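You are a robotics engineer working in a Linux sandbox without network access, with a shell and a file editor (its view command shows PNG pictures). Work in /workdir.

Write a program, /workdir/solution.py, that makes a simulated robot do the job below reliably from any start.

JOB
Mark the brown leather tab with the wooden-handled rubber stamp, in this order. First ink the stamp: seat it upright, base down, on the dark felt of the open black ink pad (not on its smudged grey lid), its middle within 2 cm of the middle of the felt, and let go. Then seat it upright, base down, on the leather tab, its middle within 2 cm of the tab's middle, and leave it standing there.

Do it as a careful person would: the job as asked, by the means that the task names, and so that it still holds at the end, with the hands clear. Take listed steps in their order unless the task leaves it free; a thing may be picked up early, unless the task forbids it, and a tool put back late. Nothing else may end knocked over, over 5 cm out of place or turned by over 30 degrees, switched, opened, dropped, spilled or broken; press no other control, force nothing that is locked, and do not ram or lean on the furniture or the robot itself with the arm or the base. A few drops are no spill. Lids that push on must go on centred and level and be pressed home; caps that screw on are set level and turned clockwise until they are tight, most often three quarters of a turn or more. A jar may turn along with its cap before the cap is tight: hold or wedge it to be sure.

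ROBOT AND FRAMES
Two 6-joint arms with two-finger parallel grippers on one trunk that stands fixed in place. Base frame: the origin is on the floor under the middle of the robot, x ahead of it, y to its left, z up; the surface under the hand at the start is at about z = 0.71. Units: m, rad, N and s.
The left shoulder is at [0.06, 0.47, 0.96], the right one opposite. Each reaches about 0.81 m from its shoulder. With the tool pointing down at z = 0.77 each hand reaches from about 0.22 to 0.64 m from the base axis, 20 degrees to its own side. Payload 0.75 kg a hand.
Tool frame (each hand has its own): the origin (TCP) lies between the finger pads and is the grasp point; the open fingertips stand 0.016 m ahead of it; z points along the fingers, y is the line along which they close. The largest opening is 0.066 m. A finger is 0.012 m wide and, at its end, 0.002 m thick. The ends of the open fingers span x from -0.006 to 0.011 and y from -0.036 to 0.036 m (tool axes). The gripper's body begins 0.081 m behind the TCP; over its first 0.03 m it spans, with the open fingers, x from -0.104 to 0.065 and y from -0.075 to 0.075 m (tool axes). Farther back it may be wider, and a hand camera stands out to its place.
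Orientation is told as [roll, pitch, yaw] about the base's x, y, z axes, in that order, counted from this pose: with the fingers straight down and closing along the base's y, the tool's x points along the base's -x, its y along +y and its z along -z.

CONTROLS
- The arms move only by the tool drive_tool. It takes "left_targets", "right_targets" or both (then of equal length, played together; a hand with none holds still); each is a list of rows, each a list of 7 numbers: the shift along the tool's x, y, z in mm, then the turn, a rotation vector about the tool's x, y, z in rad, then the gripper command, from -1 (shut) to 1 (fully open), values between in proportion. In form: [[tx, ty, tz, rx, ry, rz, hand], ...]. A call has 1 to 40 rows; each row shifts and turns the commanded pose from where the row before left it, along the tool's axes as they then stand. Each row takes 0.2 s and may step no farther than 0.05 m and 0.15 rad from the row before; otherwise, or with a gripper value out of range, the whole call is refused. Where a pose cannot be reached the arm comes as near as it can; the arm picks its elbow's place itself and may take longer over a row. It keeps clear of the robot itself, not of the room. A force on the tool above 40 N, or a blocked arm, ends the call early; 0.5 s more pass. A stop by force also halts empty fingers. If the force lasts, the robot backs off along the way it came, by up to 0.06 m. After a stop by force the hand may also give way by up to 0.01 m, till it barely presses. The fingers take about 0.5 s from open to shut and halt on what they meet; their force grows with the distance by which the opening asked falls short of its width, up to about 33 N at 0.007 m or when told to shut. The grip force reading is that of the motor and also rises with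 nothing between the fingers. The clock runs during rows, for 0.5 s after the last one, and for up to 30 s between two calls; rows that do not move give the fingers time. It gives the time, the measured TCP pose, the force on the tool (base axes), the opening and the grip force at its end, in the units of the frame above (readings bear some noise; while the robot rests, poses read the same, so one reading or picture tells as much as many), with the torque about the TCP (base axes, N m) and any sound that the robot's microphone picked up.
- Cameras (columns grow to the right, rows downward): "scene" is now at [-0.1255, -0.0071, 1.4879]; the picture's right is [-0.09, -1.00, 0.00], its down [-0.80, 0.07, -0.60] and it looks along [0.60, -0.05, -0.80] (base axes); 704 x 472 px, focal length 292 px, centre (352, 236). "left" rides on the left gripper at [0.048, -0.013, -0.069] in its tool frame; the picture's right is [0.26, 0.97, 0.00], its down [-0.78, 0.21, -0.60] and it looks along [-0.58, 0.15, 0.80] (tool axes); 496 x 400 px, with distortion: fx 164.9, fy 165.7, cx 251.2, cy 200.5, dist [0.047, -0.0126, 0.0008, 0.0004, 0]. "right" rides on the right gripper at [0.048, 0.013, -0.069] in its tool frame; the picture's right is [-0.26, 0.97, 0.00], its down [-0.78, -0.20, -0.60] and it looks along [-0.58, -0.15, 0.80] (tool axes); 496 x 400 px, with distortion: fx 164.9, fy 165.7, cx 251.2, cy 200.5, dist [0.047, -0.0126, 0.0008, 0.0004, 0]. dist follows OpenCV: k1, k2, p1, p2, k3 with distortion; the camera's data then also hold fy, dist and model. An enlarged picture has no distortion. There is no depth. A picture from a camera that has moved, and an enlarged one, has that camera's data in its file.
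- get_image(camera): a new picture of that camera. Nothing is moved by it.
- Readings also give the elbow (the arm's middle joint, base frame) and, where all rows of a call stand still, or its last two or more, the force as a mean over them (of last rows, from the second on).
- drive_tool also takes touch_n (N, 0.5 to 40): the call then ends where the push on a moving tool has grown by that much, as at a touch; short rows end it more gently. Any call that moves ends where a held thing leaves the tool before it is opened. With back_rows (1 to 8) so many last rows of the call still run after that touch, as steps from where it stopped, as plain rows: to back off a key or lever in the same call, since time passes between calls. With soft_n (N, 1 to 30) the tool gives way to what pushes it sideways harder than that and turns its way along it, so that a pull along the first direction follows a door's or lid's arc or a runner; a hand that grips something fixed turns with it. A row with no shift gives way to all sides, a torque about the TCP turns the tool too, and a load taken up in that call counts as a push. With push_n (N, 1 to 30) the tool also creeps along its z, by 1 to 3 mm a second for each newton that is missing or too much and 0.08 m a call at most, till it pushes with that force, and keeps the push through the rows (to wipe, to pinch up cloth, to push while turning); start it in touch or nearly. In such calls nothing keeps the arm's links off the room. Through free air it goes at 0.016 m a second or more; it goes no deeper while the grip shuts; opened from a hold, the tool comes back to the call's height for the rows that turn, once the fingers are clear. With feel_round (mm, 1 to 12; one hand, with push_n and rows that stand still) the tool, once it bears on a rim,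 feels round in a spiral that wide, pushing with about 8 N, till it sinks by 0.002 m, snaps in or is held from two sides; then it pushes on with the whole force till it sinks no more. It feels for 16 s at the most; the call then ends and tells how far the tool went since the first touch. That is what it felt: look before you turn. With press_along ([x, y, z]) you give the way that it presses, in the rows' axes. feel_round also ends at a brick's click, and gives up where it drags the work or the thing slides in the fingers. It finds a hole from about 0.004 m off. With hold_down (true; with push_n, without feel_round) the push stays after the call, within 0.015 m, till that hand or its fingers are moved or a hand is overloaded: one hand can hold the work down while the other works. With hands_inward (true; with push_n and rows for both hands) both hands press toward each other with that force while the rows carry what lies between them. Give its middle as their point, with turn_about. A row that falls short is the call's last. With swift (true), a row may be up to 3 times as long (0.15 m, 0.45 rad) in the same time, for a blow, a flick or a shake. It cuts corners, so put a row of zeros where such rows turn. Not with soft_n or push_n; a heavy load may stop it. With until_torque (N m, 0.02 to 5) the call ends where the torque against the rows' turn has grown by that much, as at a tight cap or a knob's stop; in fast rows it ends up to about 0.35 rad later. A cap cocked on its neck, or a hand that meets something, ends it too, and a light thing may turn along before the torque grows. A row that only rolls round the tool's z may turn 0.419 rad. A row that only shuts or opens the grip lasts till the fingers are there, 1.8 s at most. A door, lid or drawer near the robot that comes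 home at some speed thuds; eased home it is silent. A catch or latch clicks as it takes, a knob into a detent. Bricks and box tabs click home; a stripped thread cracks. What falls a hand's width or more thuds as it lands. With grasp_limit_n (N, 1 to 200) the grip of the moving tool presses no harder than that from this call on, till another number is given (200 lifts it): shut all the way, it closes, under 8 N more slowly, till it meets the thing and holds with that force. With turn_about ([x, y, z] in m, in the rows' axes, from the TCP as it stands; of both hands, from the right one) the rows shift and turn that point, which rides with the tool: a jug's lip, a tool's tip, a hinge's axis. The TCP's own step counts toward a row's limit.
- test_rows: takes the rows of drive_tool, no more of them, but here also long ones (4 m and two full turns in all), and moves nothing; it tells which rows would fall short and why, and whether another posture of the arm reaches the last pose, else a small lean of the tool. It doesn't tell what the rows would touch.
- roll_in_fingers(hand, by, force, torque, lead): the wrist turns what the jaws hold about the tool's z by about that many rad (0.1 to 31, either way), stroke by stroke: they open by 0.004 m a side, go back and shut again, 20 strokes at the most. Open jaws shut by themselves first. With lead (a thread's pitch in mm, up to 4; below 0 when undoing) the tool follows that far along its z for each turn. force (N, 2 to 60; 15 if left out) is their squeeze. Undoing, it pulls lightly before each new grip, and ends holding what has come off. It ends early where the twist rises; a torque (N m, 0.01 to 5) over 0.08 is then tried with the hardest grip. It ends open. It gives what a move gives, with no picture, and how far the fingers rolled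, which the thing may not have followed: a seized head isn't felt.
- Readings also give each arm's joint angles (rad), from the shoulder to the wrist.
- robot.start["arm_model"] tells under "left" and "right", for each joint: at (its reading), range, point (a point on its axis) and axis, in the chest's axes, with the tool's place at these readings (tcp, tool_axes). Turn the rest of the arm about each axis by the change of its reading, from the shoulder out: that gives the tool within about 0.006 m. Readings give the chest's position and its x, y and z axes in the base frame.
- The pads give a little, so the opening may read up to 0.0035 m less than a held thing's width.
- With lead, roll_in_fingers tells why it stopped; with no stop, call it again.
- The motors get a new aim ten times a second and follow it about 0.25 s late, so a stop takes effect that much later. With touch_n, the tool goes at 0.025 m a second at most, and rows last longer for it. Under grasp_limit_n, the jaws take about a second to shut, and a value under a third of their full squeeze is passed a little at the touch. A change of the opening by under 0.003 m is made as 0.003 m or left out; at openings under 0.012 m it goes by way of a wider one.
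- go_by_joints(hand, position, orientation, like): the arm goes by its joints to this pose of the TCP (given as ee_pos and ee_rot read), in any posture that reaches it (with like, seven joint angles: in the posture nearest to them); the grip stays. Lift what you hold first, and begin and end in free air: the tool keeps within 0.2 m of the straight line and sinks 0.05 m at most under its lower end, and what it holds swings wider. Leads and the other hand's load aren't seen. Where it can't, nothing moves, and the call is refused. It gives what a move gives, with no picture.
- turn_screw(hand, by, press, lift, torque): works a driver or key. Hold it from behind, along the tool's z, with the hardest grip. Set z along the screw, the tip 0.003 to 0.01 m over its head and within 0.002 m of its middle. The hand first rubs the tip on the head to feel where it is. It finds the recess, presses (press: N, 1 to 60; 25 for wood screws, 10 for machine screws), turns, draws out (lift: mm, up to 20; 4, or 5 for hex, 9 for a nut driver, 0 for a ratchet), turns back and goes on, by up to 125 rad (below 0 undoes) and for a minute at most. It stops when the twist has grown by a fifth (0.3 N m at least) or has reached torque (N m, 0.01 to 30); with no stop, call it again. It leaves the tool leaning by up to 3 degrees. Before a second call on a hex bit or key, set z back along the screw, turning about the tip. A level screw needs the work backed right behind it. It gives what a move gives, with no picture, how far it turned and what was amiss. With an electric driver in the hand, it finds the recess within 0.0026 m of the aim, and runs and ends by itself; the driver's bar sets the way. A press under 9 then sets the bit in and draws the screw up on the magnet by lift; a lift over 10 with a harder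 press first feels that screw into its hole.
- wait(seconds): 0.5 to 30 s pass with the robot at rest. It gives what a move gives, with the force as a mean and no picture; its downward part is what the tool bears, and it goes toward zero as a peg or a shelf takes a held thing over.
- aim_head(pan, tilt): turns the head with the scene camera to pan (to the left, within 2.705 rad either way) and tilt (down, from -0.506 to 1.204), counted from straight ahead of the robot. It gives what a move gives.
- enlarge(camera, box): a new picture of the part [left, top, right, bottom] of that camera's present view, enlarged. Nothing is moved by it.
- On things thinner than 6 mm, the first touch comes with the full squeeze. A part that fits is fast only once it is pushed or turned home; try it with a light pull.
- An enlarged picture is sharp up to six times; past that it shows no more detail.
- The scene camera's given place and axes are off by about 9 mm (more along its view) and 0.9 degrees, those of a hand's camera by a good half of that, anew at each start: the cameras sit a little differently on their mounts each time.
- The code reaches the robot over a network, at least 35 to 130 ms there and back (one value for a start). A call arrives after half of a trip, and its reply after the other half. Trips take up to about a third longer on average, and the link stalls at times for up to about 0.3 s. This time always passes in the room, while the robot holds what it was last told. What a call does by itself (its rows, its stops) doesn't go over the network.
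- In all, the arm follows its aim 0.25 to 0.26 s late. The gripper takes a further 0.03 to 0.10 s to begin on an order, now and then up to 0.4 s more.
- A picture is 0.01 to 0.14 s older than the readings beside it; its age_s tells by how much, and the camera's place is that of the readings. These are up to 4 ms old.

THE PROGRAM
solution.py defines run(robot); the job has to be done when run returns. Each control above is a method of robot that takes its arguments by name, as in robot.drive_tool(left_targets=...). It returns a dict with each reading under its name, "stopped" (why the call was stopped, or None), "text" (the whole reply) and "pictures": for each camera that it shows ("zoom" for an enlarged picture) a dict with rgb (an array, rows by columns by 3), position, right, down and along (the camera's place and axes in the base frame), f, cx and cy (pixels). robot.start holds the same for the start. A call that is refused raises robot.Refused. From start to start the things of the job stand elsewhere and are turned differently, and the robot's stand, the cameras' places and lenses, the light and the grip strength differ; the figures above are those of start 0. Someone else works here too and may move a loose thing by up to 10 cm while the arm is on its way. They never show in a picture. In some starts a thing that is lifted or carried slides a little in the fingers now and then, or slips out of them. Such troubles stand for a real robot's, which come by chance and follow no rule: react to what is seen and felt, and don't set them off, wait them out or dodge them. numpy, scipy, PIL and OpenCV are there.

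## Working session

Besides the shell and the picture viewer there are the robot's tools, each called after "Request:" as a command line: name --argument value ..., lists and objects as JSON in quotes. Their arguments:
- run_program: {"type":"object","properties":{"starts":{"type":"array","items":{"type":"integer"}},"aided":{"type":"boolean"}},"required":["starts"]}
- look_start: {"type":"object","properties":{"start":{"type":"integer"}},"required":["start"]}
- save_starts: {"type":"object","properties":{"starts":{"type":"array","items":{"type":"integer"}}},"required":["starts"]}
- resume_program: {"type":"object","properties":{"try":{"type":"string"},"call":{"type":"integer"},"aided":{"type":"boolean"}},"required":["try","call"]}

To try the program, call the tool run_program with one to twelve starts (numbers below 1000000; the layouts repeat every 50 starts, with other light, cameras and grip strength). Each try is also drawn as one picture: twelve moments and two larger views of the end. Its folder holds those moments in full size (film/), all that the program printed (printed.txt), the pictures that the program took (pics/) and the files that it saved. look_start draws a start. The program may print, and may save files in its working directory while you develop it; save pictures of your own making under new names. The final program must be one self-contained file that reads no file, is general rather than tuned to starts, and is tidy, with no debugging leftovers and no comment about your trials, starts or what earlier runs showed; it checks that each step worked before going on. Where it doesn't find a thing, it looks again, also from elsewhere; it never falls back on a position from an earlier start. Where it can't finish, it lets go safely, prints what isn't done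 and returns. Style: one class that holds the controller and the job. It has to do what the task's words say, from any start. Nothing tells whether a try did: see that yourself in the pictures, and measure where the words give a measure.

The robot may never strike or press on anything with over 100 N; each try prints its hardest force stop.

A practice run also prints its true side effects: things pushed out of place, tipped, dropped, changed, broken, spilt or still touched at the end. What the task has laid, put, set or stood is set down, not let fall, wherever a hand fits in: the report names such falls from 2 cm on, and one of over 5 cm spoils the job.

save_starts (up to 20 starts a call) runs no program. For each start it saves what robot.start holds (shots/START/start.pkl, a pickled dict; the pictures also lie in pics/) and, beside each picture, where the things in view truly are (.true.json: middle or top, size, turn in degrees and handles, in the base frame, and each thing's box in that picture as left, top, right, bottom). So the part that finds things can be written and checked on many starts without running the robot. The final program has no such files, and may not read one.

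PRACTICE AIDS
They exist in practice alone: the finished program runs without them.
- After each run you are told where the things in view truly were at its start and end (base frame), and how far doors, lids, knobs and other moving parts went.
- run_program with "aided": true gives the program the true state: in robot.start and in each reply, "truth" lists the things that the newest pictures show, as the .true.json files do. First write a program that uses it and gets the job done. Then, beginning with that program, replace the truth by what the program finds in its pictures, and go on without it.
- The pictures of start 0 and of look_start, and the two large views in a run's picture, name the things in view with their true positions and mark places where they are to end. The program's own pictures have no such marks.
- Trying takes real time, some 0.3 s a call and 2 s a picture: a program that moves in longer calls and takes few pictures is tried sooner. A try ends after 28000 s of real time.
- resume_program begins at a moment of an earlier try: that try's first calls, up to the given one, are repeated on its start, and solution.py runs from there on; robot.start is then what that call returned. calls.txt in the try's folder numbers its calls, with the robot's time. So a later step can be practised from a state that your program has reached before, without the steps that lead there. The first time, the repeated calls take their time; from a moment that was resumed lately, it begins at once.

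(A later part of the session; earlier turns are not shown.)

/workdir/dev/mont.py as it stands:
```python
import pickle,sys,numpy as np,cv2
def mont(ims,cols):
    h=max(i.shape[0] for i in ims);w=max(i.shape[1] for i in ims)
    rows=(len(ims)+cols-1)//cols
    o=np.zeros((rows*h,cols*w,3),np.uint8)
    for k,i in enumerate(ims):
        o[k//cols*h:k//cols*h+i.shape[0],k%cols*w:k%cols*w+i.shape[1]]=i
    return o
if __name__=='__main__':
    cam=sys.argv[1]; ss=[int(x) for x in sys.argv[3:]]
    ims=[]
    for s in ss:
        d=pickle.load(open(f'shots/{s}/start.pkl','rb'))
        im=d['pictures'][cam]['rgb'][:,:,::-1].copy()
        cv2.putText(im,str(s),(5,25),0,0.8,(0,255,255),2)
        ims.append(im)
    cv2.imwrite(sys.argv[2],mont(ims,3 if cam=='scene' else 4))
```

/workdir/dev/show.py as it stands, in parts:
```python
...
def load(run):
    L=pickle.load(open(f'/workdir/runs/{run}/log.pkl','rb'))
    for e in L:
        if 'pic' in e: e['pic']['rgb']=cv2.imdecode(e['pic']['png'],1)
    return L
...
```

View /workdir/dev/m1.png

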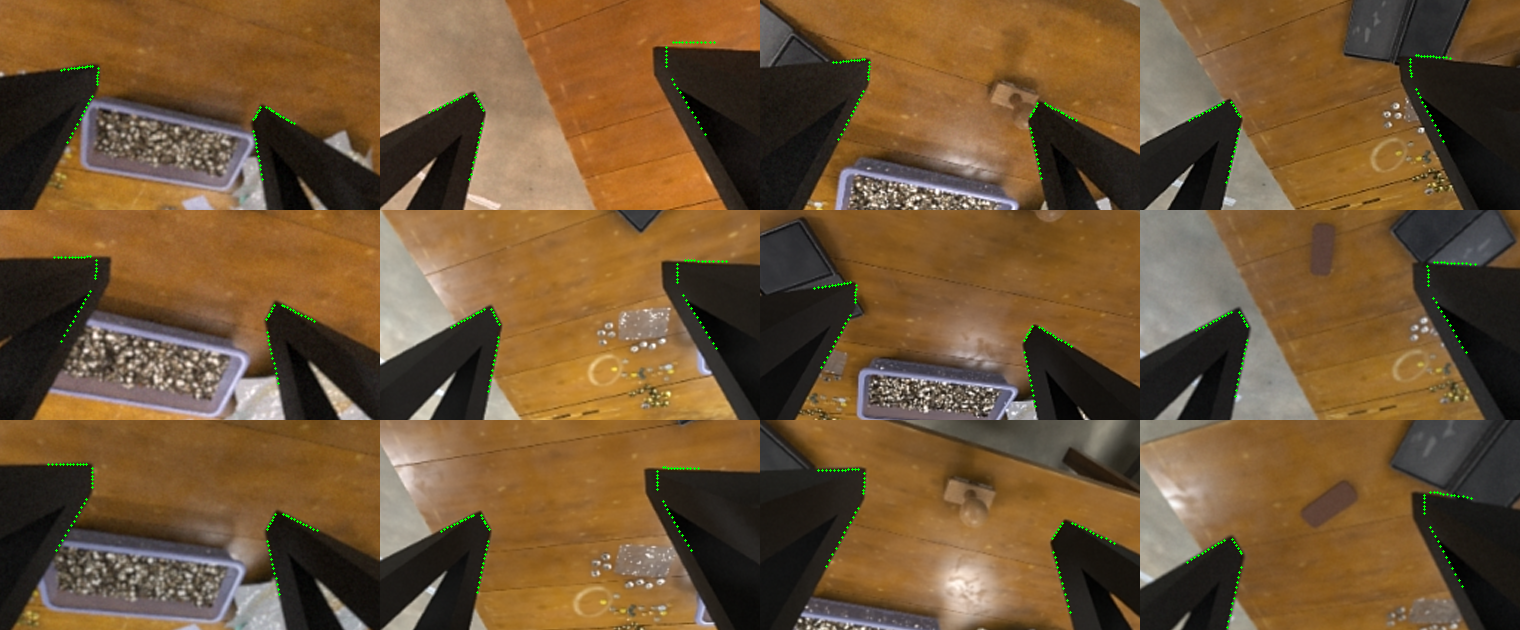

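```bash
cd /workdir; ls; ls dev runs; cat dev/aided.py
```

```text
dev
pics
runs
shots
solution.py
start0
dev:
aided.py
chan.py
fingerfit.py
fit_pad.png
fit_stamp.png
fit_tab.png
lag.py
m.py
m1.png
m2.png
mont.py
o1.txt
reach.py
shapefit.py
show.py
summ.py
t.py
vis.py

runs:
003_start1
004_start0
005_start0
005_start1
005_start2
005_start3
005_start4
005_start5
006_start1
import numpy as np, pickle, cv2
from scipy.spatial.transform import Rotation as Rot
DOWN=np.diag([-1.,1,-1]); UP=np.array([0,0,1.])
SH={'left':np.array([.06,.47,.96]),'right':np.array([.06,-.47,.96])}
KNOB=0.061
def ori(az,tilt): return Rot.from_euler('yz',[-tilt,az]).as_matrix()@DOWN
def wrap(a,period=2*np.pi): return (a+period/2)%period-period/2
def proj(c,P):
    d=np.array(P)-c['position']; z=d@c['along']
    return c['cx']+c['f']*(d@c['right'])/z, c['cy']+c['f']*(d@c['down'])/z
BODY=np.array([[x,y,z] for x in(-.104,.065) for y in (-.05,.05) for z in(-.081,-.11)]+[[0,y,z] for y in(-.085,.085) for z in(-.05,-.11)])
def strain(h,p,R):
    z=R[:,2]; w=p-0.2*z-SH[h]; d=np.linalg.norm(w)
    if d>0.597: return np.inf
    rho=np.hypot(w[0],w[1]); er=np.array([w[0],w[1],0])/rho
    el=np.arctan2(w[2],rho)-np.arccos((d*d+.3**2-.306**2)/(2*d*.3))
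    f=er*np.cos(el)+UP*np.sin(el); side=np.cross(UP,er)
    ax=np.cross(f,z); bend=np.arctan2(np.linalg.norm(ax),f@z); ax/=np.linalg.norm(ax)+1e-9
    twist=np.arccos(np.clip(ax@side,-1,1)); roll=np.arccos(np.clip(ax@R[:,1],-1,1))
    b=p+BODY@R.T
    gap=np.maximum(b[:,0]-0.165,b[:,2]-0.87).min()
    if bend<0.3 or bend>2.05 or twist>1.6 or roll>2.6 or gap<0: return np.inf
    return max(0,(d-.53)/.04)**2+max(0,(.7-bend)/.25)**2+(twist/1.0)**2+(roll/1.6)**2+max(0,(.04-gap)/.02)**2
def plan(s,sy,t,ty):
    best=[]
    for h in SH:
        for tilt in np.radians([0,8,16,24,32,40]):
            for az in np.radians(np.arange(-165,180,15)):
                c0=max(strain(h,s+UP*k,ori(az,tilt)) for k in(0,.06))
                if c0==np.inf: continue
                d0=wrap(ty-sy,np.pi)
                for d in (d0,d0-np.sign(d0)*np.pi):
                    R=ori(az+d,tilt)
                    c1=max(strain(h,t+UP*k,R) for k in(0,.04))
                    if c1==np.inf: continue
                    cm=max(strain(h,s+(t-s)*k+UP*.04,ori(az+d*k,tilt)) for k in(.25,.5,.75))
                    best.append((c0+c1+.5*cm+(tilt/.3)**2+(d/2)**2,h,tilt,az,d))
    return sorted(best)
class Job:
    def __init__(s,robot):
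        s.robot=robot; s.r=robot.start; s.aim={h:s.pose(h) for h in SH}; s.grip={h:1. for h in SH}; s.log=[]; s.truth=s.r['truth']
    def pose(s,h): return np.array(s.r[h+'_ee_pos']), Rot.from_euler('xyz',s.r[h+'_ee_rot']).as_matrix()@DOWN
    def drive(s,h,p1,R1,step=.03,turn=.12,hold=0,**kw):
        p,R=s.aim[h]; rv=Rot.from_matrix(R.T@R1).as_rotvec()
        n=int(min(38,max(1,np.ceil(np.linalg.norm(p1-p)/step),np.ceil(np.linalg.norm(rv)/turn))))
        rows=[[*((R@Rot.from_rotvec(rv*i/n).as_matrix()).T@(p1-p)/n*1000),*(rv/n),s.grip[h]] for i in range(n)]+[[0]*6+[s.grip[h]]]*hold
        s.r=s.robot.drive_tool(**{h+'_targets':[[float(v) for v in r] for r in rows]},**kw)
        s.aim[h]=(p1,R1)
        if s.r['stopped'] or 'short' in s.r['text']:
            print('  STOP',s.r['text'].split('\n')[-1]); s.aim[h]=s.pose(h)
    def go(s,h,p1,R1,tol=.002,tries=4,**kw):
        p,R=s.pose(h); a,A=s.aim[h]
        if np.linalg.norm(p1-p)>.07: s.drive(h,p1,R1,**kw)
        else: s.drive(h,a+p1-p,R1,**kw)
        errs=[]
        for i in range(tries):
            e=p1-s.pose(h)[0]; errs.append(round(np.linalg.norm(e)*1000,1))
            if np.linalg.norm(e)<tol: break
            s.drive(h,s.aim[h][0]+e,R1)
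        print('  go',errs,'lag',((s.aim[h][0]-s.pose(h)[0])*1000).round(1))
    def pic(s,tag,cam,box):
        z=s.robot.enlarge(camera=cam,box=[float(v) for v in box]); c=dict(z['pictures']['zoom'])
        c['png']=cv2.imencode('.png',c.pop('rgb'))[1]
        for t in z['truth']: s.truth=[u for u in s.truth if (u['name'],'top' in u)!=(t['name'],'top' in t)]+[t]
        s.log.append(dict(tag=tag,cam=cam,pic=c,truth=s.truth,seen=z['truth'],r={k:v for k,v in s.r.items() if k not in('pictures','truth','arm_model')}))
        return c
    def get(s,n,k): 
        t=[t for t in s.truth if t['name']==n and k in t][0]; return np.array(t[k],float).ravel(),np.radians(t['yaw']),t
    def look(s,tag,h): s.pic(tag,h,[93,0,403,246])
    def park(s,h):
        p,R=s.pose(h); sg=1 if h=='left' else -1
        if p[2]<0.9: s.drive(h,np.array([p[0],p[1],0.92]),R)
        s.drive(h,np.array([.36,.42*sg,.98]),DOWN,step=.045)
    def survey(s,tag):
        c=s.robot.get_image(camera='scene')['pictures']['scene']
        for y in(.2,-.2):
            u,v=proj(c,[.40,y,.73]); w=c['f']*.32; hh=w*472/704
            s.pic(tag,'scene',[u-w,v-hh,u+w,v+hh])
    def transfer(s,name,key,h_only=None):
        k,sy,_=s.get('rubber stamp','handles'); t,ty,_=s.get(name,key)
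        if name=='leather tab': t=t+UP*.001; ty+=0
        P=plan(k,sy,t+UP*KNOB,ty)
        c,h,tilt,az,d=P[0]
        print(name,'plan',round(c,1),h,np.degrees([tilt,az,d]).round())
        R=ori(az,tilt); z=R[:,2]
        s.drive(h,k+UP*.13,R,step=.04)
        for off,tag in((.09,'far'),(.04,'near'),(0,'at')):
            s.go(h,k+UP*off,R,tries=1 if off>.05 else 3); s.look(tag,h)
            if off>.05: s.pic('wide',h,[0,0,496,400])
            k2,sy2,tt=s.get('rubber stamp','handles')
            if np.linalg.norm(k2-k)>.004:
                print('  MOVED stamp',k,k2,tag,s.r['t']); s.drive(h,s.pose(h)[0]+UP*.06,R); return None
        s.grip[h]=-1; s.drive(h,*s.aim[h]); s.look('shut',h)
        p0=s.pose(h)[0]
        def held(tag):
            k2,_,tt=s.get('rubber stamp','handles')
            print('  ',tag,'t',s.r['t'],'open',s.r[h+'_opening'],s.r[h+'_gripper_force'],'knob-tcp(tool)',((k2-s.pose(h)[0])@s.pose(h)[1]*1000).round(1),'tilt',tt['tilt'],'foot',tt['foot_top_z'][0],'F',s.r[h+'_wrist_force'])
            return s.r[h+'_opening']>.02
        held('shut')
        s.go(h,p0+UP*(t[2]-0.71)*0+UP*.038,R,tries=1,step=.012); s.look('lifted',h)
        if not held('lifted'): return 'lost',h
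        R2=ori(az+d,tilt); fwd=np.array([np.cos(az+d),np.sin(az+d),0]); sd=np.cross(UP,fwd)
        dz=p0[2]-k[2]
        for rep in range(3):
            t,ty,_=s.get(name,key); goal=t+UP*(KNOB+dz+(.001 if name=='leather tab' else 0))
            views=[goal+UP*(0.75-t[2])+fwd*a+sd*b for a,b in((.05,0),(0,.07),(0,-.07),(-.07,0))]
            view=min(views,key=lambda v:strain(h,v,R2)+(0 if v is views[0] else 1))
            s.go(h,view,R2,tries=1,step=.025); s.look('view',h)
            if not held('view'): return 'lost',h
            if np.linalg.norm(s.get(name,key)[0]-t)<.004: break
            print('  MOVED',name,t,s.get(name,key)[0],s.r['t'])
        s.go(h,goal+UP*(.75-t[2]),R2,tries=2,step=.02); s.look('over',h)
        if not held('over'): return 'lost',h
        s.go(h,goal+UP*.010,R2,tries=3,step=.01); s.look('low',h)
        if not held('low'): return 'lost',h
        s.drive(h,*s.aim[h],hold=10,push_n=4,press_along=[float(v) for v in s.aim[h][1].T@-UP]); s.look('press',h); held('press'); print('  ',s.r['text'].split('\n')[-1], ((s.pose(h)[0]-goal)*1000).round(1))
        s.aim[h]=(s.pose(h)[0]-UP*.01,s.aim[h][1])
        s.grip[h]=0.15; s.drive(h,*s.aim[h]); s.look('loose',h); held('loose')
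        s.grip[h]=1; s.drive(h,*s.aim[h]); 
        s.drive(h,s.aim[h][0]+UP*.07,s.aim[h][1],step=.02); s.look('after',h)
        k2,sy2,tt=s.get('rubber stamp','handles')
        print('  RESULT',((k2-s.get(name,key)[0])*1000).round(1),np.degrees(wrap(sy2-ty,np.pi)).round(),tt['tilt'])
        return 'ok',h
    def run(s):
        for h in SH: s.park(h)
        s.robot.aim_head(pan=0,tilt=.97)
        s.survey('survey0')
        for i,(name,key) in enumerate((('ink pad','top'),('leather tab','centre'))):
            for rep in range(3):
                res=s.transfer(name,key)
                if res: break
            s.grip[res[1]]=1
            s.park(res[1]); s.survey('survey%d'%(i+1))
            if res[0]=='lost':
                print('LOST',s.get('rubber stamp','handles')); return
def run(robot):
    j=Job(robot)
    try: j.run()
    finally: pickle.dump(j.log,open('log.pkl','wb'))
if __name__=='__main__':
    import json
    for st in range(30):
        t=json.load(open(f'shots/{st}/pics/000_scene.true.json'))['things']
        g=lambda n,k:[(np.array(x[k]).ravel(),np.radians(x['yaw'])) for x in t if x['name']==n and k in x][0]
        a,b,c=g('rubber stamp','handles'),g('ink pad','top'),g('leather tab','centre')
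        o=''
        for P in (plan(*a,b[0]+UP*KNOB,b[1]),plan(b[0]+UP*KNOB,b[1],c[0]+UP*KNOB,c[1])):
            o+=' | %.1f %s %s'%(P[0][0],P[0][1],np.degrees(P[0][2:]).round()) if P else ' | none'
        print(st,o)
```

```bash
cd /workdir; cat dev/vis.py; cat dev/fingerfit.py; cat dev/show.py; cat dev/lag.py
```

```text
import numpy as np, cv2
from scipy.spatial.transform import Rotation
UP=np.array([0,0,1.]); DOWN=np.diag([-1.,1,-1]); TABLE=.71
def spin(a): return Rotation.from_rotvec(UP*a).as_matrix()
def slab(length,width,corner,layers,shift=0.):
    pts=[]
    for z,inset in layers:
        for k,(sx,sy) in enumerate(((1,1),(-1,1),(-1,-1),(1,-1))):
            for a in np.pi/2*(k+np.linspace(0,1,5)):
                r=corner-inset
                pts.append([sx*(length/2-corner)+r*np.cos(a),sy*(width/2-corner)+r*np.sin(a)+shift,z])
    return np.array(pts)/1000
def lathe(profile):
    a=np.linspace(0,2*np.pi,24,endpoint=False)
    return np.array([[r*np.cos(t),r*np.sin(t),z] for r,z in profile for t in a])/1000
def make_view(pic):
    x=cv2.GaussianBlur(pic['rgb'].astype(np.float32),(0,0),1.1)+8
    total=x.sum(2)
    layers=np.dstack([x[...,2]/total,x[...,1]/total,np.log(total)])
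    slope=cv2.Sobel(layers,-1,1,0)+1j*cv2.Sobel(layers,-1,0,1)
    slope/=np.median(np.abs(slope[::3,::3]),axis=(0,1))+1e-4
    power=(np.abs(slope)**2).sum(2)
    field=(slope**2).sum(2)/(power+EPS**2)
    return dict(eye=np.array(pic['position'],float),axes=np.array([pic['right'],pic['down'],pic['along']]),f=pic['f'],centre=pic['cx']+1j*pic['cy']-PIX*(1+1j),
        layers=layers,slope=slope,field=field,open=np.ones(total.shape,np.uint8),rgb=pic['rgb'])
EPS=4.; PIX=0.5
def project(v,P):
    c=(P-v['eye'])@v['axes'].T
    return v['centre']+v['f']*(c[...,0]+1j*c[...,1])/np.maximum(c[...,2],.01)
def sample(img,px):
    px=np.atleast_2d(px)
    if np.iscomplexobj(img): return sample(np.ascontiguousarray(img.real),px)+1j*sample(np.ascontiguousarray(img.imag),px)
    return cv2.remap(img,px.real.astype(np.float32),px.imag.astype(np.float32),cv2.INTER_LINEAR,borderValue=0)
def hull(px): return cv2.convexHull(np.c_[px.real,px.imag].astype(np.float32),returnPoints=False).ravel()
def outline(v,parts,R,p,count=120):
    rims=[]
    for part in parts:
        P=part@R.T+p; px=project(v,P); k=hull(px); k=np.r_[k,k[0]]
        rims.append((P[k],px[k]))
    gap=sum(np.abs(np.diff(px)).sum() for _,px in rims)/count
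    pts,nrm=[],[]
    for i,(P,px) in enumerate(rims):
        d=np.diff(px); s=np.r_[0,np.cumsum(np.abs(d))]
        t=np.arange(gap/2,s[-1],gap); j=np.searchsorted(s,t)-1; w=(t-s[j])/np.abs(d[j])
        Q=P[j]+w[:,None]*(P[j+1]-P[j]); q=project(v,Q); keep=np.ones(len(q),bool)
        for m,(_,o) in enumerate(rims):
            if m!=i:
                e=np.diff(o); keep&=(((q[:,None]-o[:-1])*np.conj(e)).imag/np.abs(e)).min(1)<-1.5
        pts.append(Q[keep]); nrm.append((-1j*d[j]/np.abs(d[j]))[keep])
    return np.vstack(pts),np.concatenate(nrm)
def edges(v,px,n,reach):
    s=np.arange(-int(2.5*reach)-1,int(2.5*reach)+1.1,.5)
    at=px[:,None]+n[:,None]*s
    g=sample(v['slope'],at)*np.conj(n)[:,None,None]
    across=(g.real**2).sum(2); 
    good=np.maximum(across-(g.imag**2).sum(2),0)/(across+EPS**2)
    peak=np.zeros_like(across,bool); peak[:,1:-1]=(across[:,1:-1]>across[:,:-2])&(across[:,1:-1]>=across[:,2:])
    merit=good*peak*across**.15*np.exp(-.5*(s/reach)**2)*(sample(v['open'],at)>0)
    k=np.clip(merit.argmax(1),1,len(s)-2); i=np.arange(len(k))
    a,b,c=across[i,k-1],across[i,k],across[i,k+1]
    off=s[k]+.25*np.clip((a-c)/(a-2*b+c-1e-9),-1,1)
    return off,good[i,k]*(merit[i,k]>0)*(sample(v['open'],px)[0]>0)
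def pull(v,P,n):
    c=(P-v['eye'])@v['axes'].T
    g=np.c_[n.real,n.imag,-(n.real*c[:,0]+n.imag*c[:,1])/c[:,2]]*v['f']/c[:,2:]
    return g@v['axes']
def fit(v,parts,R,p,sig,reaches=(6,5,4,3,3,2,2,1.5,1.5)):
    R0,p0=R,p; sig=np.array(sig)
    for reach in reaches:
        P,n=outline(v,parts,R,p,160); off,w=edges(v,project(v,P),n,reach)
        G=pull(v,P,n); J=np.c_[G,np.cross(P-p,G)]
        prior=np.r_[p0-p,Rotation.from_matrix(R0@R.T).as_rotvec()]; x=np.zeros(6)
        for _ in range(4):
            u=w/(1+((off-J@x)/(.5*reach))**2)/4
            x=np.linalg.solve((J.T*u)@J+np.diag(sig**-2.),(J.T*u)@off+prior*sig**-2.)
        p=p+x[:3]; R=Rotation.from_rotvec(x[3:]).as_matrix()@R
    P,n=outline(v,parts,R,p,160); px=project(v,P); off,w=edges(v,px,n,1.5); seen=sample(v['open'],px)[0]>0
    return R,p,(w*np.exp(-.5*(off/1.2)**2)).sum()/max(seen.sum(),1),seen.mean()
def draw(v,parts,R,p,im=None,k=1,col=(0,255,0)):
    if im is None: im=cv2.resize(v['rgb'][:,:,::-1],None,fx=k,fy=k,interpolation=cv2.INTER_CUBIC).copy()
    for q in project(v,outline(v,parts,R,p)[0]): cv2.circle(im,(int(round((q.real+.5)*k-.5)),int(round((q.imag+.5)*k-.5))),1,col,-1)
    return im
def stamp_shape(z0=4,z1=21,b=3,r=16,zc=61.5,top=78,neck=6.5,zn=34,collar=8.7,w=32,pear=12.5):
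    block=slab(62,w,b,[(z0,b),(z0+.3*b,.3*b),(z0+b,0),(z1-b,0),(z1-.3*b,.3*b),(z1,b)])
    prof=[(r*np.cos(a),zc+(top-zc)*np.sin(a)) for a in np.radians([0,18,36,54,72,89])]+[(r*.965,zc-5),(pear,zc-13),(neck,zn+3)]
    return [block,lathe(prof),lathe([(collar,z1),(collar-.3,z1+3),(neck,zn),(neck,zn+6)])]
def pad_shape(h=16,hl=7,wb=72,wl=72,b=3,L=110,z0=0): return [slab(L,wb,b,[(z0,0),(h,0)]),slab(L,wl,b,[(z0,0),(hl,0)],108-wl/2)]
def tab_shape(L=70,w=30,b=7,h=3): return [slab(L,w,b,[(0,0),(h,0)])]
import sys; sys.path.insert(0,'dev')
from show import *; from vis import *
from scipy.optimize import least_squares
np.set_printoptions(precision=1,suppress=True,linewidth=200)
views=[]
def toolview(pic,r,h):
    v=make_view(pic); p=np.array(r[h+'_ee_pos']); R=Rotation.from_euler('xyz',r[h+'_ee_rot']).as_matrix()@DOWN
    v['eye']=R.T@(v['eye']-p); v['axes']=v['axes']@R; return v
for s in range(30):
    d=pickle.load(open(f'shots/{s}/start.pkl','rb'))
    for h in('left','right'):
        c=dict(d['pictures'][h]); K=np.array([[c['f'],0,c['cx']-.5],[0,c['fy'],c['cy']-.5],[0,0,1]])
        f=c['f']*1.5; K2=np.array([[f,0,247.5],[0,f,220-.5],[0,0,1]])
        m1,m2=cv2.initUndistortRectifyMap(K,c['dist'],None,K2,(496,400),cv2.CV_32FC1)
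        c['rgb']=cv2.remap(c['rgb'],m1,m2,cv2.INTER_CUBIC); c.update(f=f,cx=248,cy=220)
        views.append((f'{s}{h}',toolview(c,d,h)))
print(views[0][1]['eye']*1000, views[1][1]['eye']*1000)
def pts(par):
    A,B,C,D=np.array([[par[0],par[1],-5],[par[2],par[3],par[4]],[par[5],par[6],par[4]],[par[7],par[8],-15]])/1000
    P=[];T=[]
    for sg in(1,-1):
        m=np.array([1,sg,1])
        for a,b,n in((A,B,12),(B,C,6),(C,D,12)):
            for t in np.linspace(.15,.85,n): P.append((a+(b-a)*t)*m); T.append((b-a)*m*sg)
    return np.array(P),np.array(T)
def normals(v,P,T):
    d=project(v,P+T*.01)-project(v,P); return -1j*d/abs(d)
par=np.array([12,48,8,34,16,-4,34,-8,38.])
offs=np.zeros((len(views),3))
g=np.arange(-.014,.0141,.001); O=np.array([[x,y,z] for x in g for y in g for z in g[::2]])
def coarse(v,P,T):
    n=normals(v,P,T); L=v['layers'][...,2]; px=project(v,P+O[:,None])
    dark=np.minimum(sample(L,px+2.5*n),5.3)-np.minimum(sample(L,px-2.5*n),5.3)
    sc=dark.mean(1)*np.sign(SG); return O[sc.argmax()],sc.max()
P,T=pts(par); v=views[0][1]; n=normals(v,P,T); SG=np.sign(((project(v,P)-project(v,P[:30].mean(0)+[0,.005,-.01]))*np.conj(n)).real[:30].mean()); print(SG)
for it,reach in enumerate((5,4,3,2,2,1.5,1.5)):
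    P,T=pts(par); obs=[]
    for i,(nm,v) in enumerate(views):
        if it in(0,2): offs[i],_=coarse(v,P,T)
        n=normals(v,P+offs[i],T); px=project(v,P+offs[i]); o,w=edges(v,px,n,reach); obs.append((px+o*n,n,w))
    def res(x):
        P,_=pts(x[:9]); o=x[9:].reshape(-1,3)/1000
        return np.concatenate([((project(v,P+o[i])-obs[i][0])*np.conj(obs[i][1])).real*obs[i][2] for i,(_,v) in enumerate(views)]+[o.ravel()/.02,(o[::2].mean(0)+o[1::2].mean(0))*3000,[(x[3]+x[6]-68)*10,(x[3]-x[6])*2]])
    x=least_squares(res,np.r_[par,offs.ravel()*1000],loss='soft_l1',f_scale=.5,max_nfev=8).x
    par=x[:9]; offs=x[9:].reshape(-1,3)/1000; r=res(x)[:60*60].reshape(60,60)
    print(par,'rms',np.sqrt((r**2).mean()).round(2),'std',offs.std(0)*1000,'max',np.abs(offs).max(0)*1000,flush=True)
print(np.sqrt((r**2).mean(1))*10)
P,T=pts(par); ims=[]
for i in range(0,12):
    v=views[i][1]; im=v['rgb'][:,:,::-1].copy()
    for q in project(v,P+offs[i]): cv2.circle(im,(int(round(q.real)),int(round(q.imag))),1,(0,255,0),-1)
    ims.append(im[90:300,60:440])
cv2.imwrite('dev/m1.png',mont(ims,4))
import sys,pickle,cv2,numpy as np
sys.path.insert(0,'/workdir/dev')
from mont import mont
def load(run):
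    L=pickle.load(open(f'/workdir/runs/{run}/log.pkl','rb'))
    for e in L:
        if 'pic' in e: e['pic']['rgb']=cv2.imdecode(e['pic']['png'],1)
    return L
if __name__=='__main__':
    out,cols,sc=sys.argv[1],int(sys.argv[2]),float(sys.argv[3]); ims=[]
    for a in sys.argv[4:]:
        run,tags=a.split(':'); tags=tags.split(',')
        for i,e in enumerate(load(run)):
            if 'pic' in e and (e['tag'] in tags or str(i) in tags):
                im=cv2.resize(e['pic']['rgb'][:,:,::-1],None,fx=sc,fy=sc,interpolation=cv2.INTER_AREA).copy()
                cv2.putText(im,f"{run} {i} {e['tag']}",(3,14),0,0.45,(0,255,255),1); ims.append(im)
    cv2.imwrite(out,mont(ims,cols))
import pickle,numpy as np,sys
from scipy.spatial.transform import Rotation as Rot
np.set_printoptions(precision=1,suppress=True,linewidth=200)
DOWN=np.diag([-1.,1,-1])
M,rec=pickle.load(open(sys.argv[1],'rb'))
def fk(m,q):
    R=np.eye(3);t=np.zeros(3);ax=[];pt=[]
    for i in (0,1,3,4,5,6):
        a=np.array(m['axis'][i]);p=np.array(m['point'][i]); ax.append(R@a);pt.append(R@p+t)
        Q=Rot.from_rotvec(a*(q[i]-m['at'][i])).as_matrix()
        t=t+R@(p-Q@p);R=R@Q
    tcp=R@np.array(m['tcp'])+t
    J=np.array([np.r_[np.cross(a,tcp-p),a] for a,p in zip(ax,pt)]).T
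    return tcp+[0,0,.96],R@np.array(m['tool_axes']).T,J
prev=None
for n,(h,aim,r) in enumerate(rec):
    q=np.array(r[h+'_joint angles']);p=np.array(r[h+'_ee_pos']);R=Rot.from_euler('xyz',r[h+'_ee_rot']).as_matrix()@DOWN
    tcp,Rm,J=fk(M[h],q)
    lag=np.linalg.solve(J,np.r_[aim[0]-p,Rot.from_matrix(aim[1]@R.T).as_rotvec()])
    tau=J.T@np.r_[r[h+'_wrist_force'],r[h+'_moment']]
    q6=q[[0,1,3,4,5,6]]
    if n%22<11 and prev is not None: print(h[0],'fk',round(np.linalg.norm(tcp-p)*1000,1),'dq',(q6-prev)*1000,'lag',lag*1000,'tau',tau*10)
    prev=q6
```

```bash
cd /workdir; python3 dev/show.py dev/m1.png 4 0.8 005_start0:wide,far,near,at,lifted,view,over,low; python3 - <<'E'
import sys; sys.path.insert(0,'dev')
from show import *
L=load('005_start0')
print([(i,e['tag']) for i,e in enumerate(L)])
print(L[3]['pic'].keys()); print(L[3]['r'].keys()); print(L[3]['truth'])
E
```

```text
[(0, 'survey0'), (1, 'survey0'), (2, 'far'), (3, 'wide'), (4, 'near'), (5, 'at'), (6, 'shut'), (7, 'lifted'), (8, 'view'), (9, 'over'), (10, 'low'), (11, 'press'), (12, 'loose'), (13, 'after'), (14, 'survey1'), (15, 'survey1'), (16, 'far'), (17, 'wide'), (18, 'near'), (19, 'at'), (20, 'shut'), (21, 'lifted'), (22, 'view'), (23, 'over'), (24, 'low'), (25, 'press'), (26, 'loose'), (27, 'after'), (28, 'survey2'), (29, 'survey2')]
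dict_keys(['position', 'right', 'down', 'along', 'f', 'cx', 'cy', 'age_s', 'png', 'rgb'])
dict_keys(['stopped', 'text', 't', 'left_ee_pos', 'left_ee_rot', 'left_wrist_force', 'left_moment', 'left_opening', 'left_gripper_force', 'left_joint angles', 'left_elbow', 'right_ee_pos', 'right_ee_rot', 'right_wrist_force', 'right_moment', 'right_opening', 'right_gripper_force', 'right_joint angles', 'right_elbow', "right joints allow a turn about the tool's z of", 'chest position', 'chest axes', 'head pan, tilt'])
[{'name': 'leather tab', 'centre': [0.3, -0.318, 0.712], 'size': [0.07, 0.03, 0.003], 'yaw': -166.0, 'tilt': 0, 'foot_top_z': [0.71, 0.713]}, {'name': 'rubber stamp', 'centre': [0.249, 0.053, 0.749], 'size': [0.062, 0.032, 0.078], 'yaw': -90.0, 'tilt': 0, 'foot_top_z': [0.71, 0.788], 'handles': [[0.249, 0.053, 0.771]]}, {'name': 'ink pad', 'top': [0.331, -0.097, 0.724], 'size': [0.096, 0.058], 'yaw': 103.0}, {'name': 'middle of the leather tab', 'top': [0.3, -0.318, 0.713], 'size': [0.02, 0.02], 'yaw': -76.0}, {'name': 'ink pad', 'centre': [0.296, -0.105, 0.718], 'size': [0.11, 0.144, 0.016], 'yaw': 103.0, 'tilt': 0, 'foot_top_z': [0.71, 0.726]}, {'name': 'snap tray', 'centre': [0.582, 0.074, 0.734], 'size': [0.285, 0.145, 0.048], 'yaw': -90.0, 'tilt': 0, 'foot_top_z': [0.71, 0.758]}, {'name': 'bag wad', 'centre': [0.604, 0.336, 0.726], 'size': [0.067, 0.086, 0.024], 'yaw': -93.0, 'tilt': 0, 'foot_top_z': [0.714, 0.738]}, {'name': 'zip bag', 'centre': [0.636, 0.475, 0.738], 'corners': [[0.678, 0.43, 0.734], [0.665, 0.527, 0.744], [0.596, 0.518, 0.738], [0.609, 0.42, 0.738]], 'top_z': 0.749, 'own_corners': [[0.609, 0.42, 0.738], [0.678, 0.43, 0.734], [0.665, 0.527, 0.744], [0.596, 0.518, 0.738]], 'lies_open': 1.0}]
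```

View /workdir/dev/m1.png

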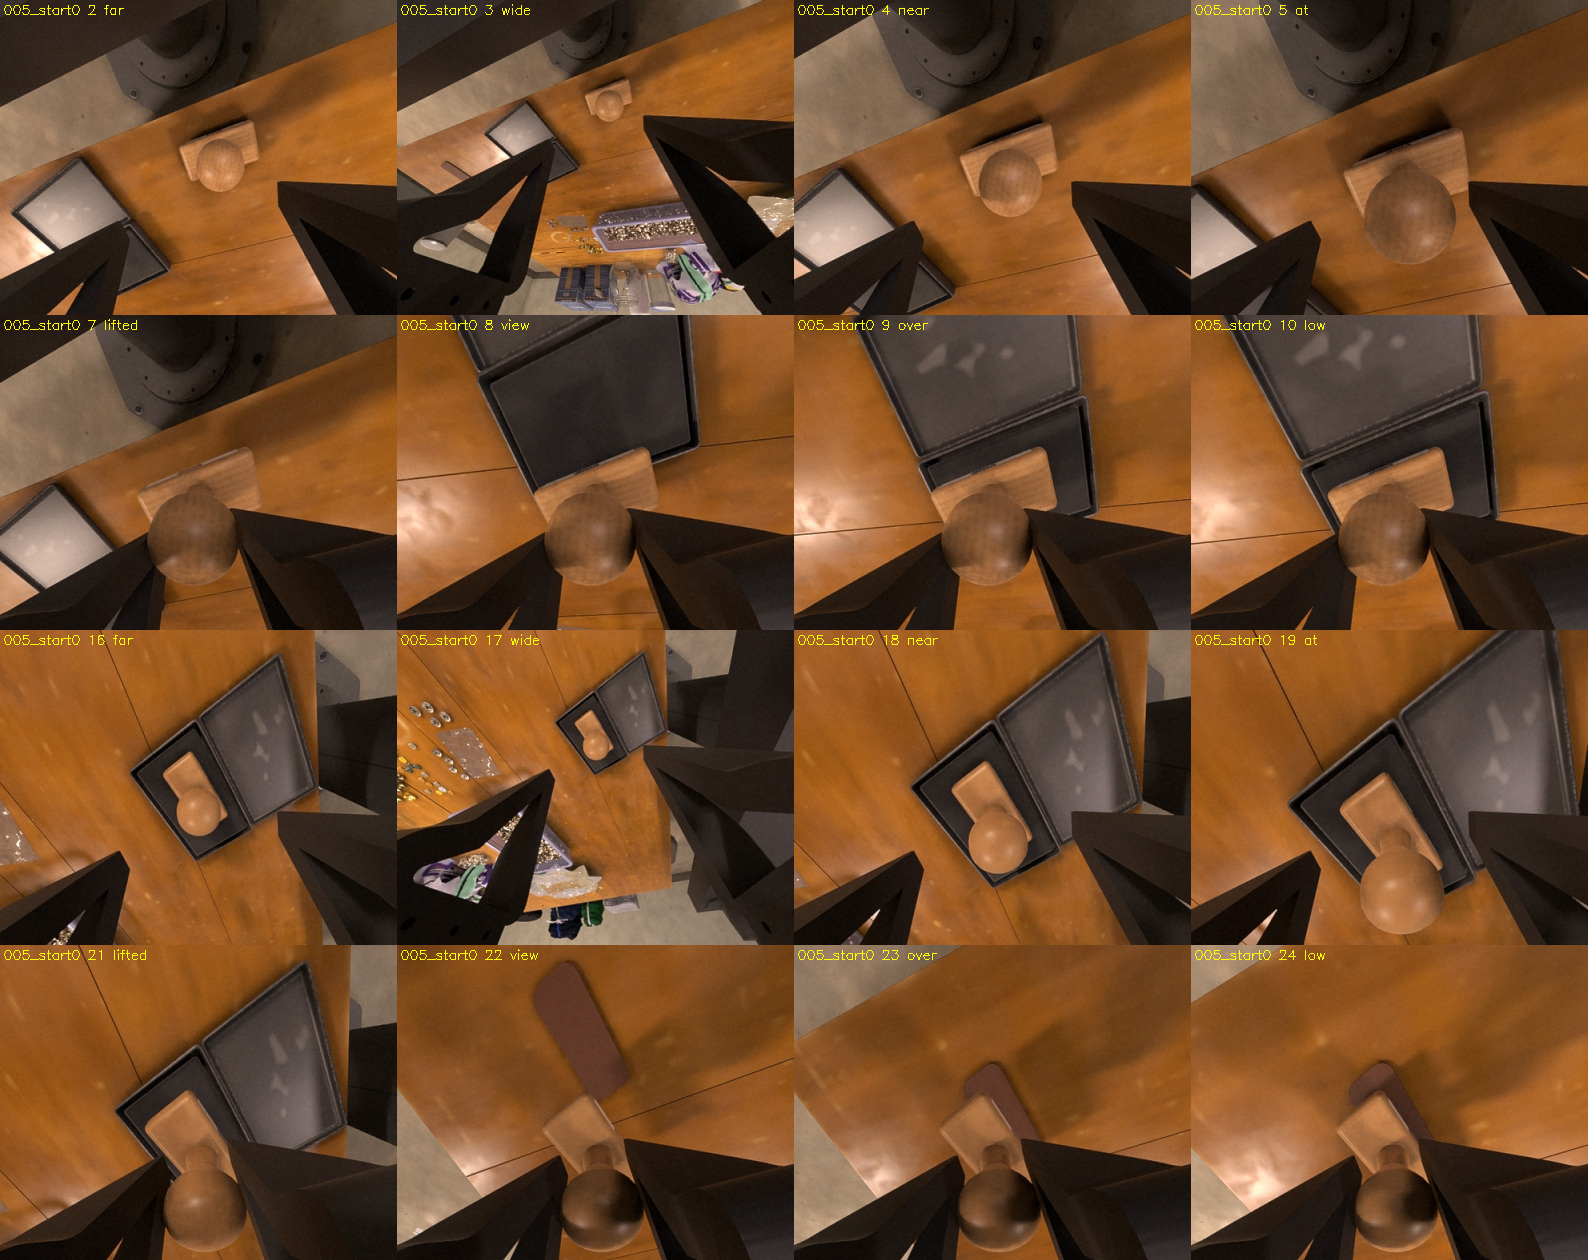

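```bash
cd /workdir; python3 - <<'E'
import sys; sys.path.insert(0,'dev')
from show import *
ims=[]
for s in range(6):
    L=load(f'005_start{s}')
    for e in L:
        if e['tag']=='far':
            im=e['pic']['rgb'][170:394,:,::-1]
            im=(255*(im/255.)**.55).astype(np.uint8).copy()
            cv2.putText(im,f"{s} {e['cam']}",(3,14),0,0.45,(0,255,255),1); ims.append(im)
cv2.imwrite('dev/m1.png',mont(ims,3))
E
```

```text
(no output)
```

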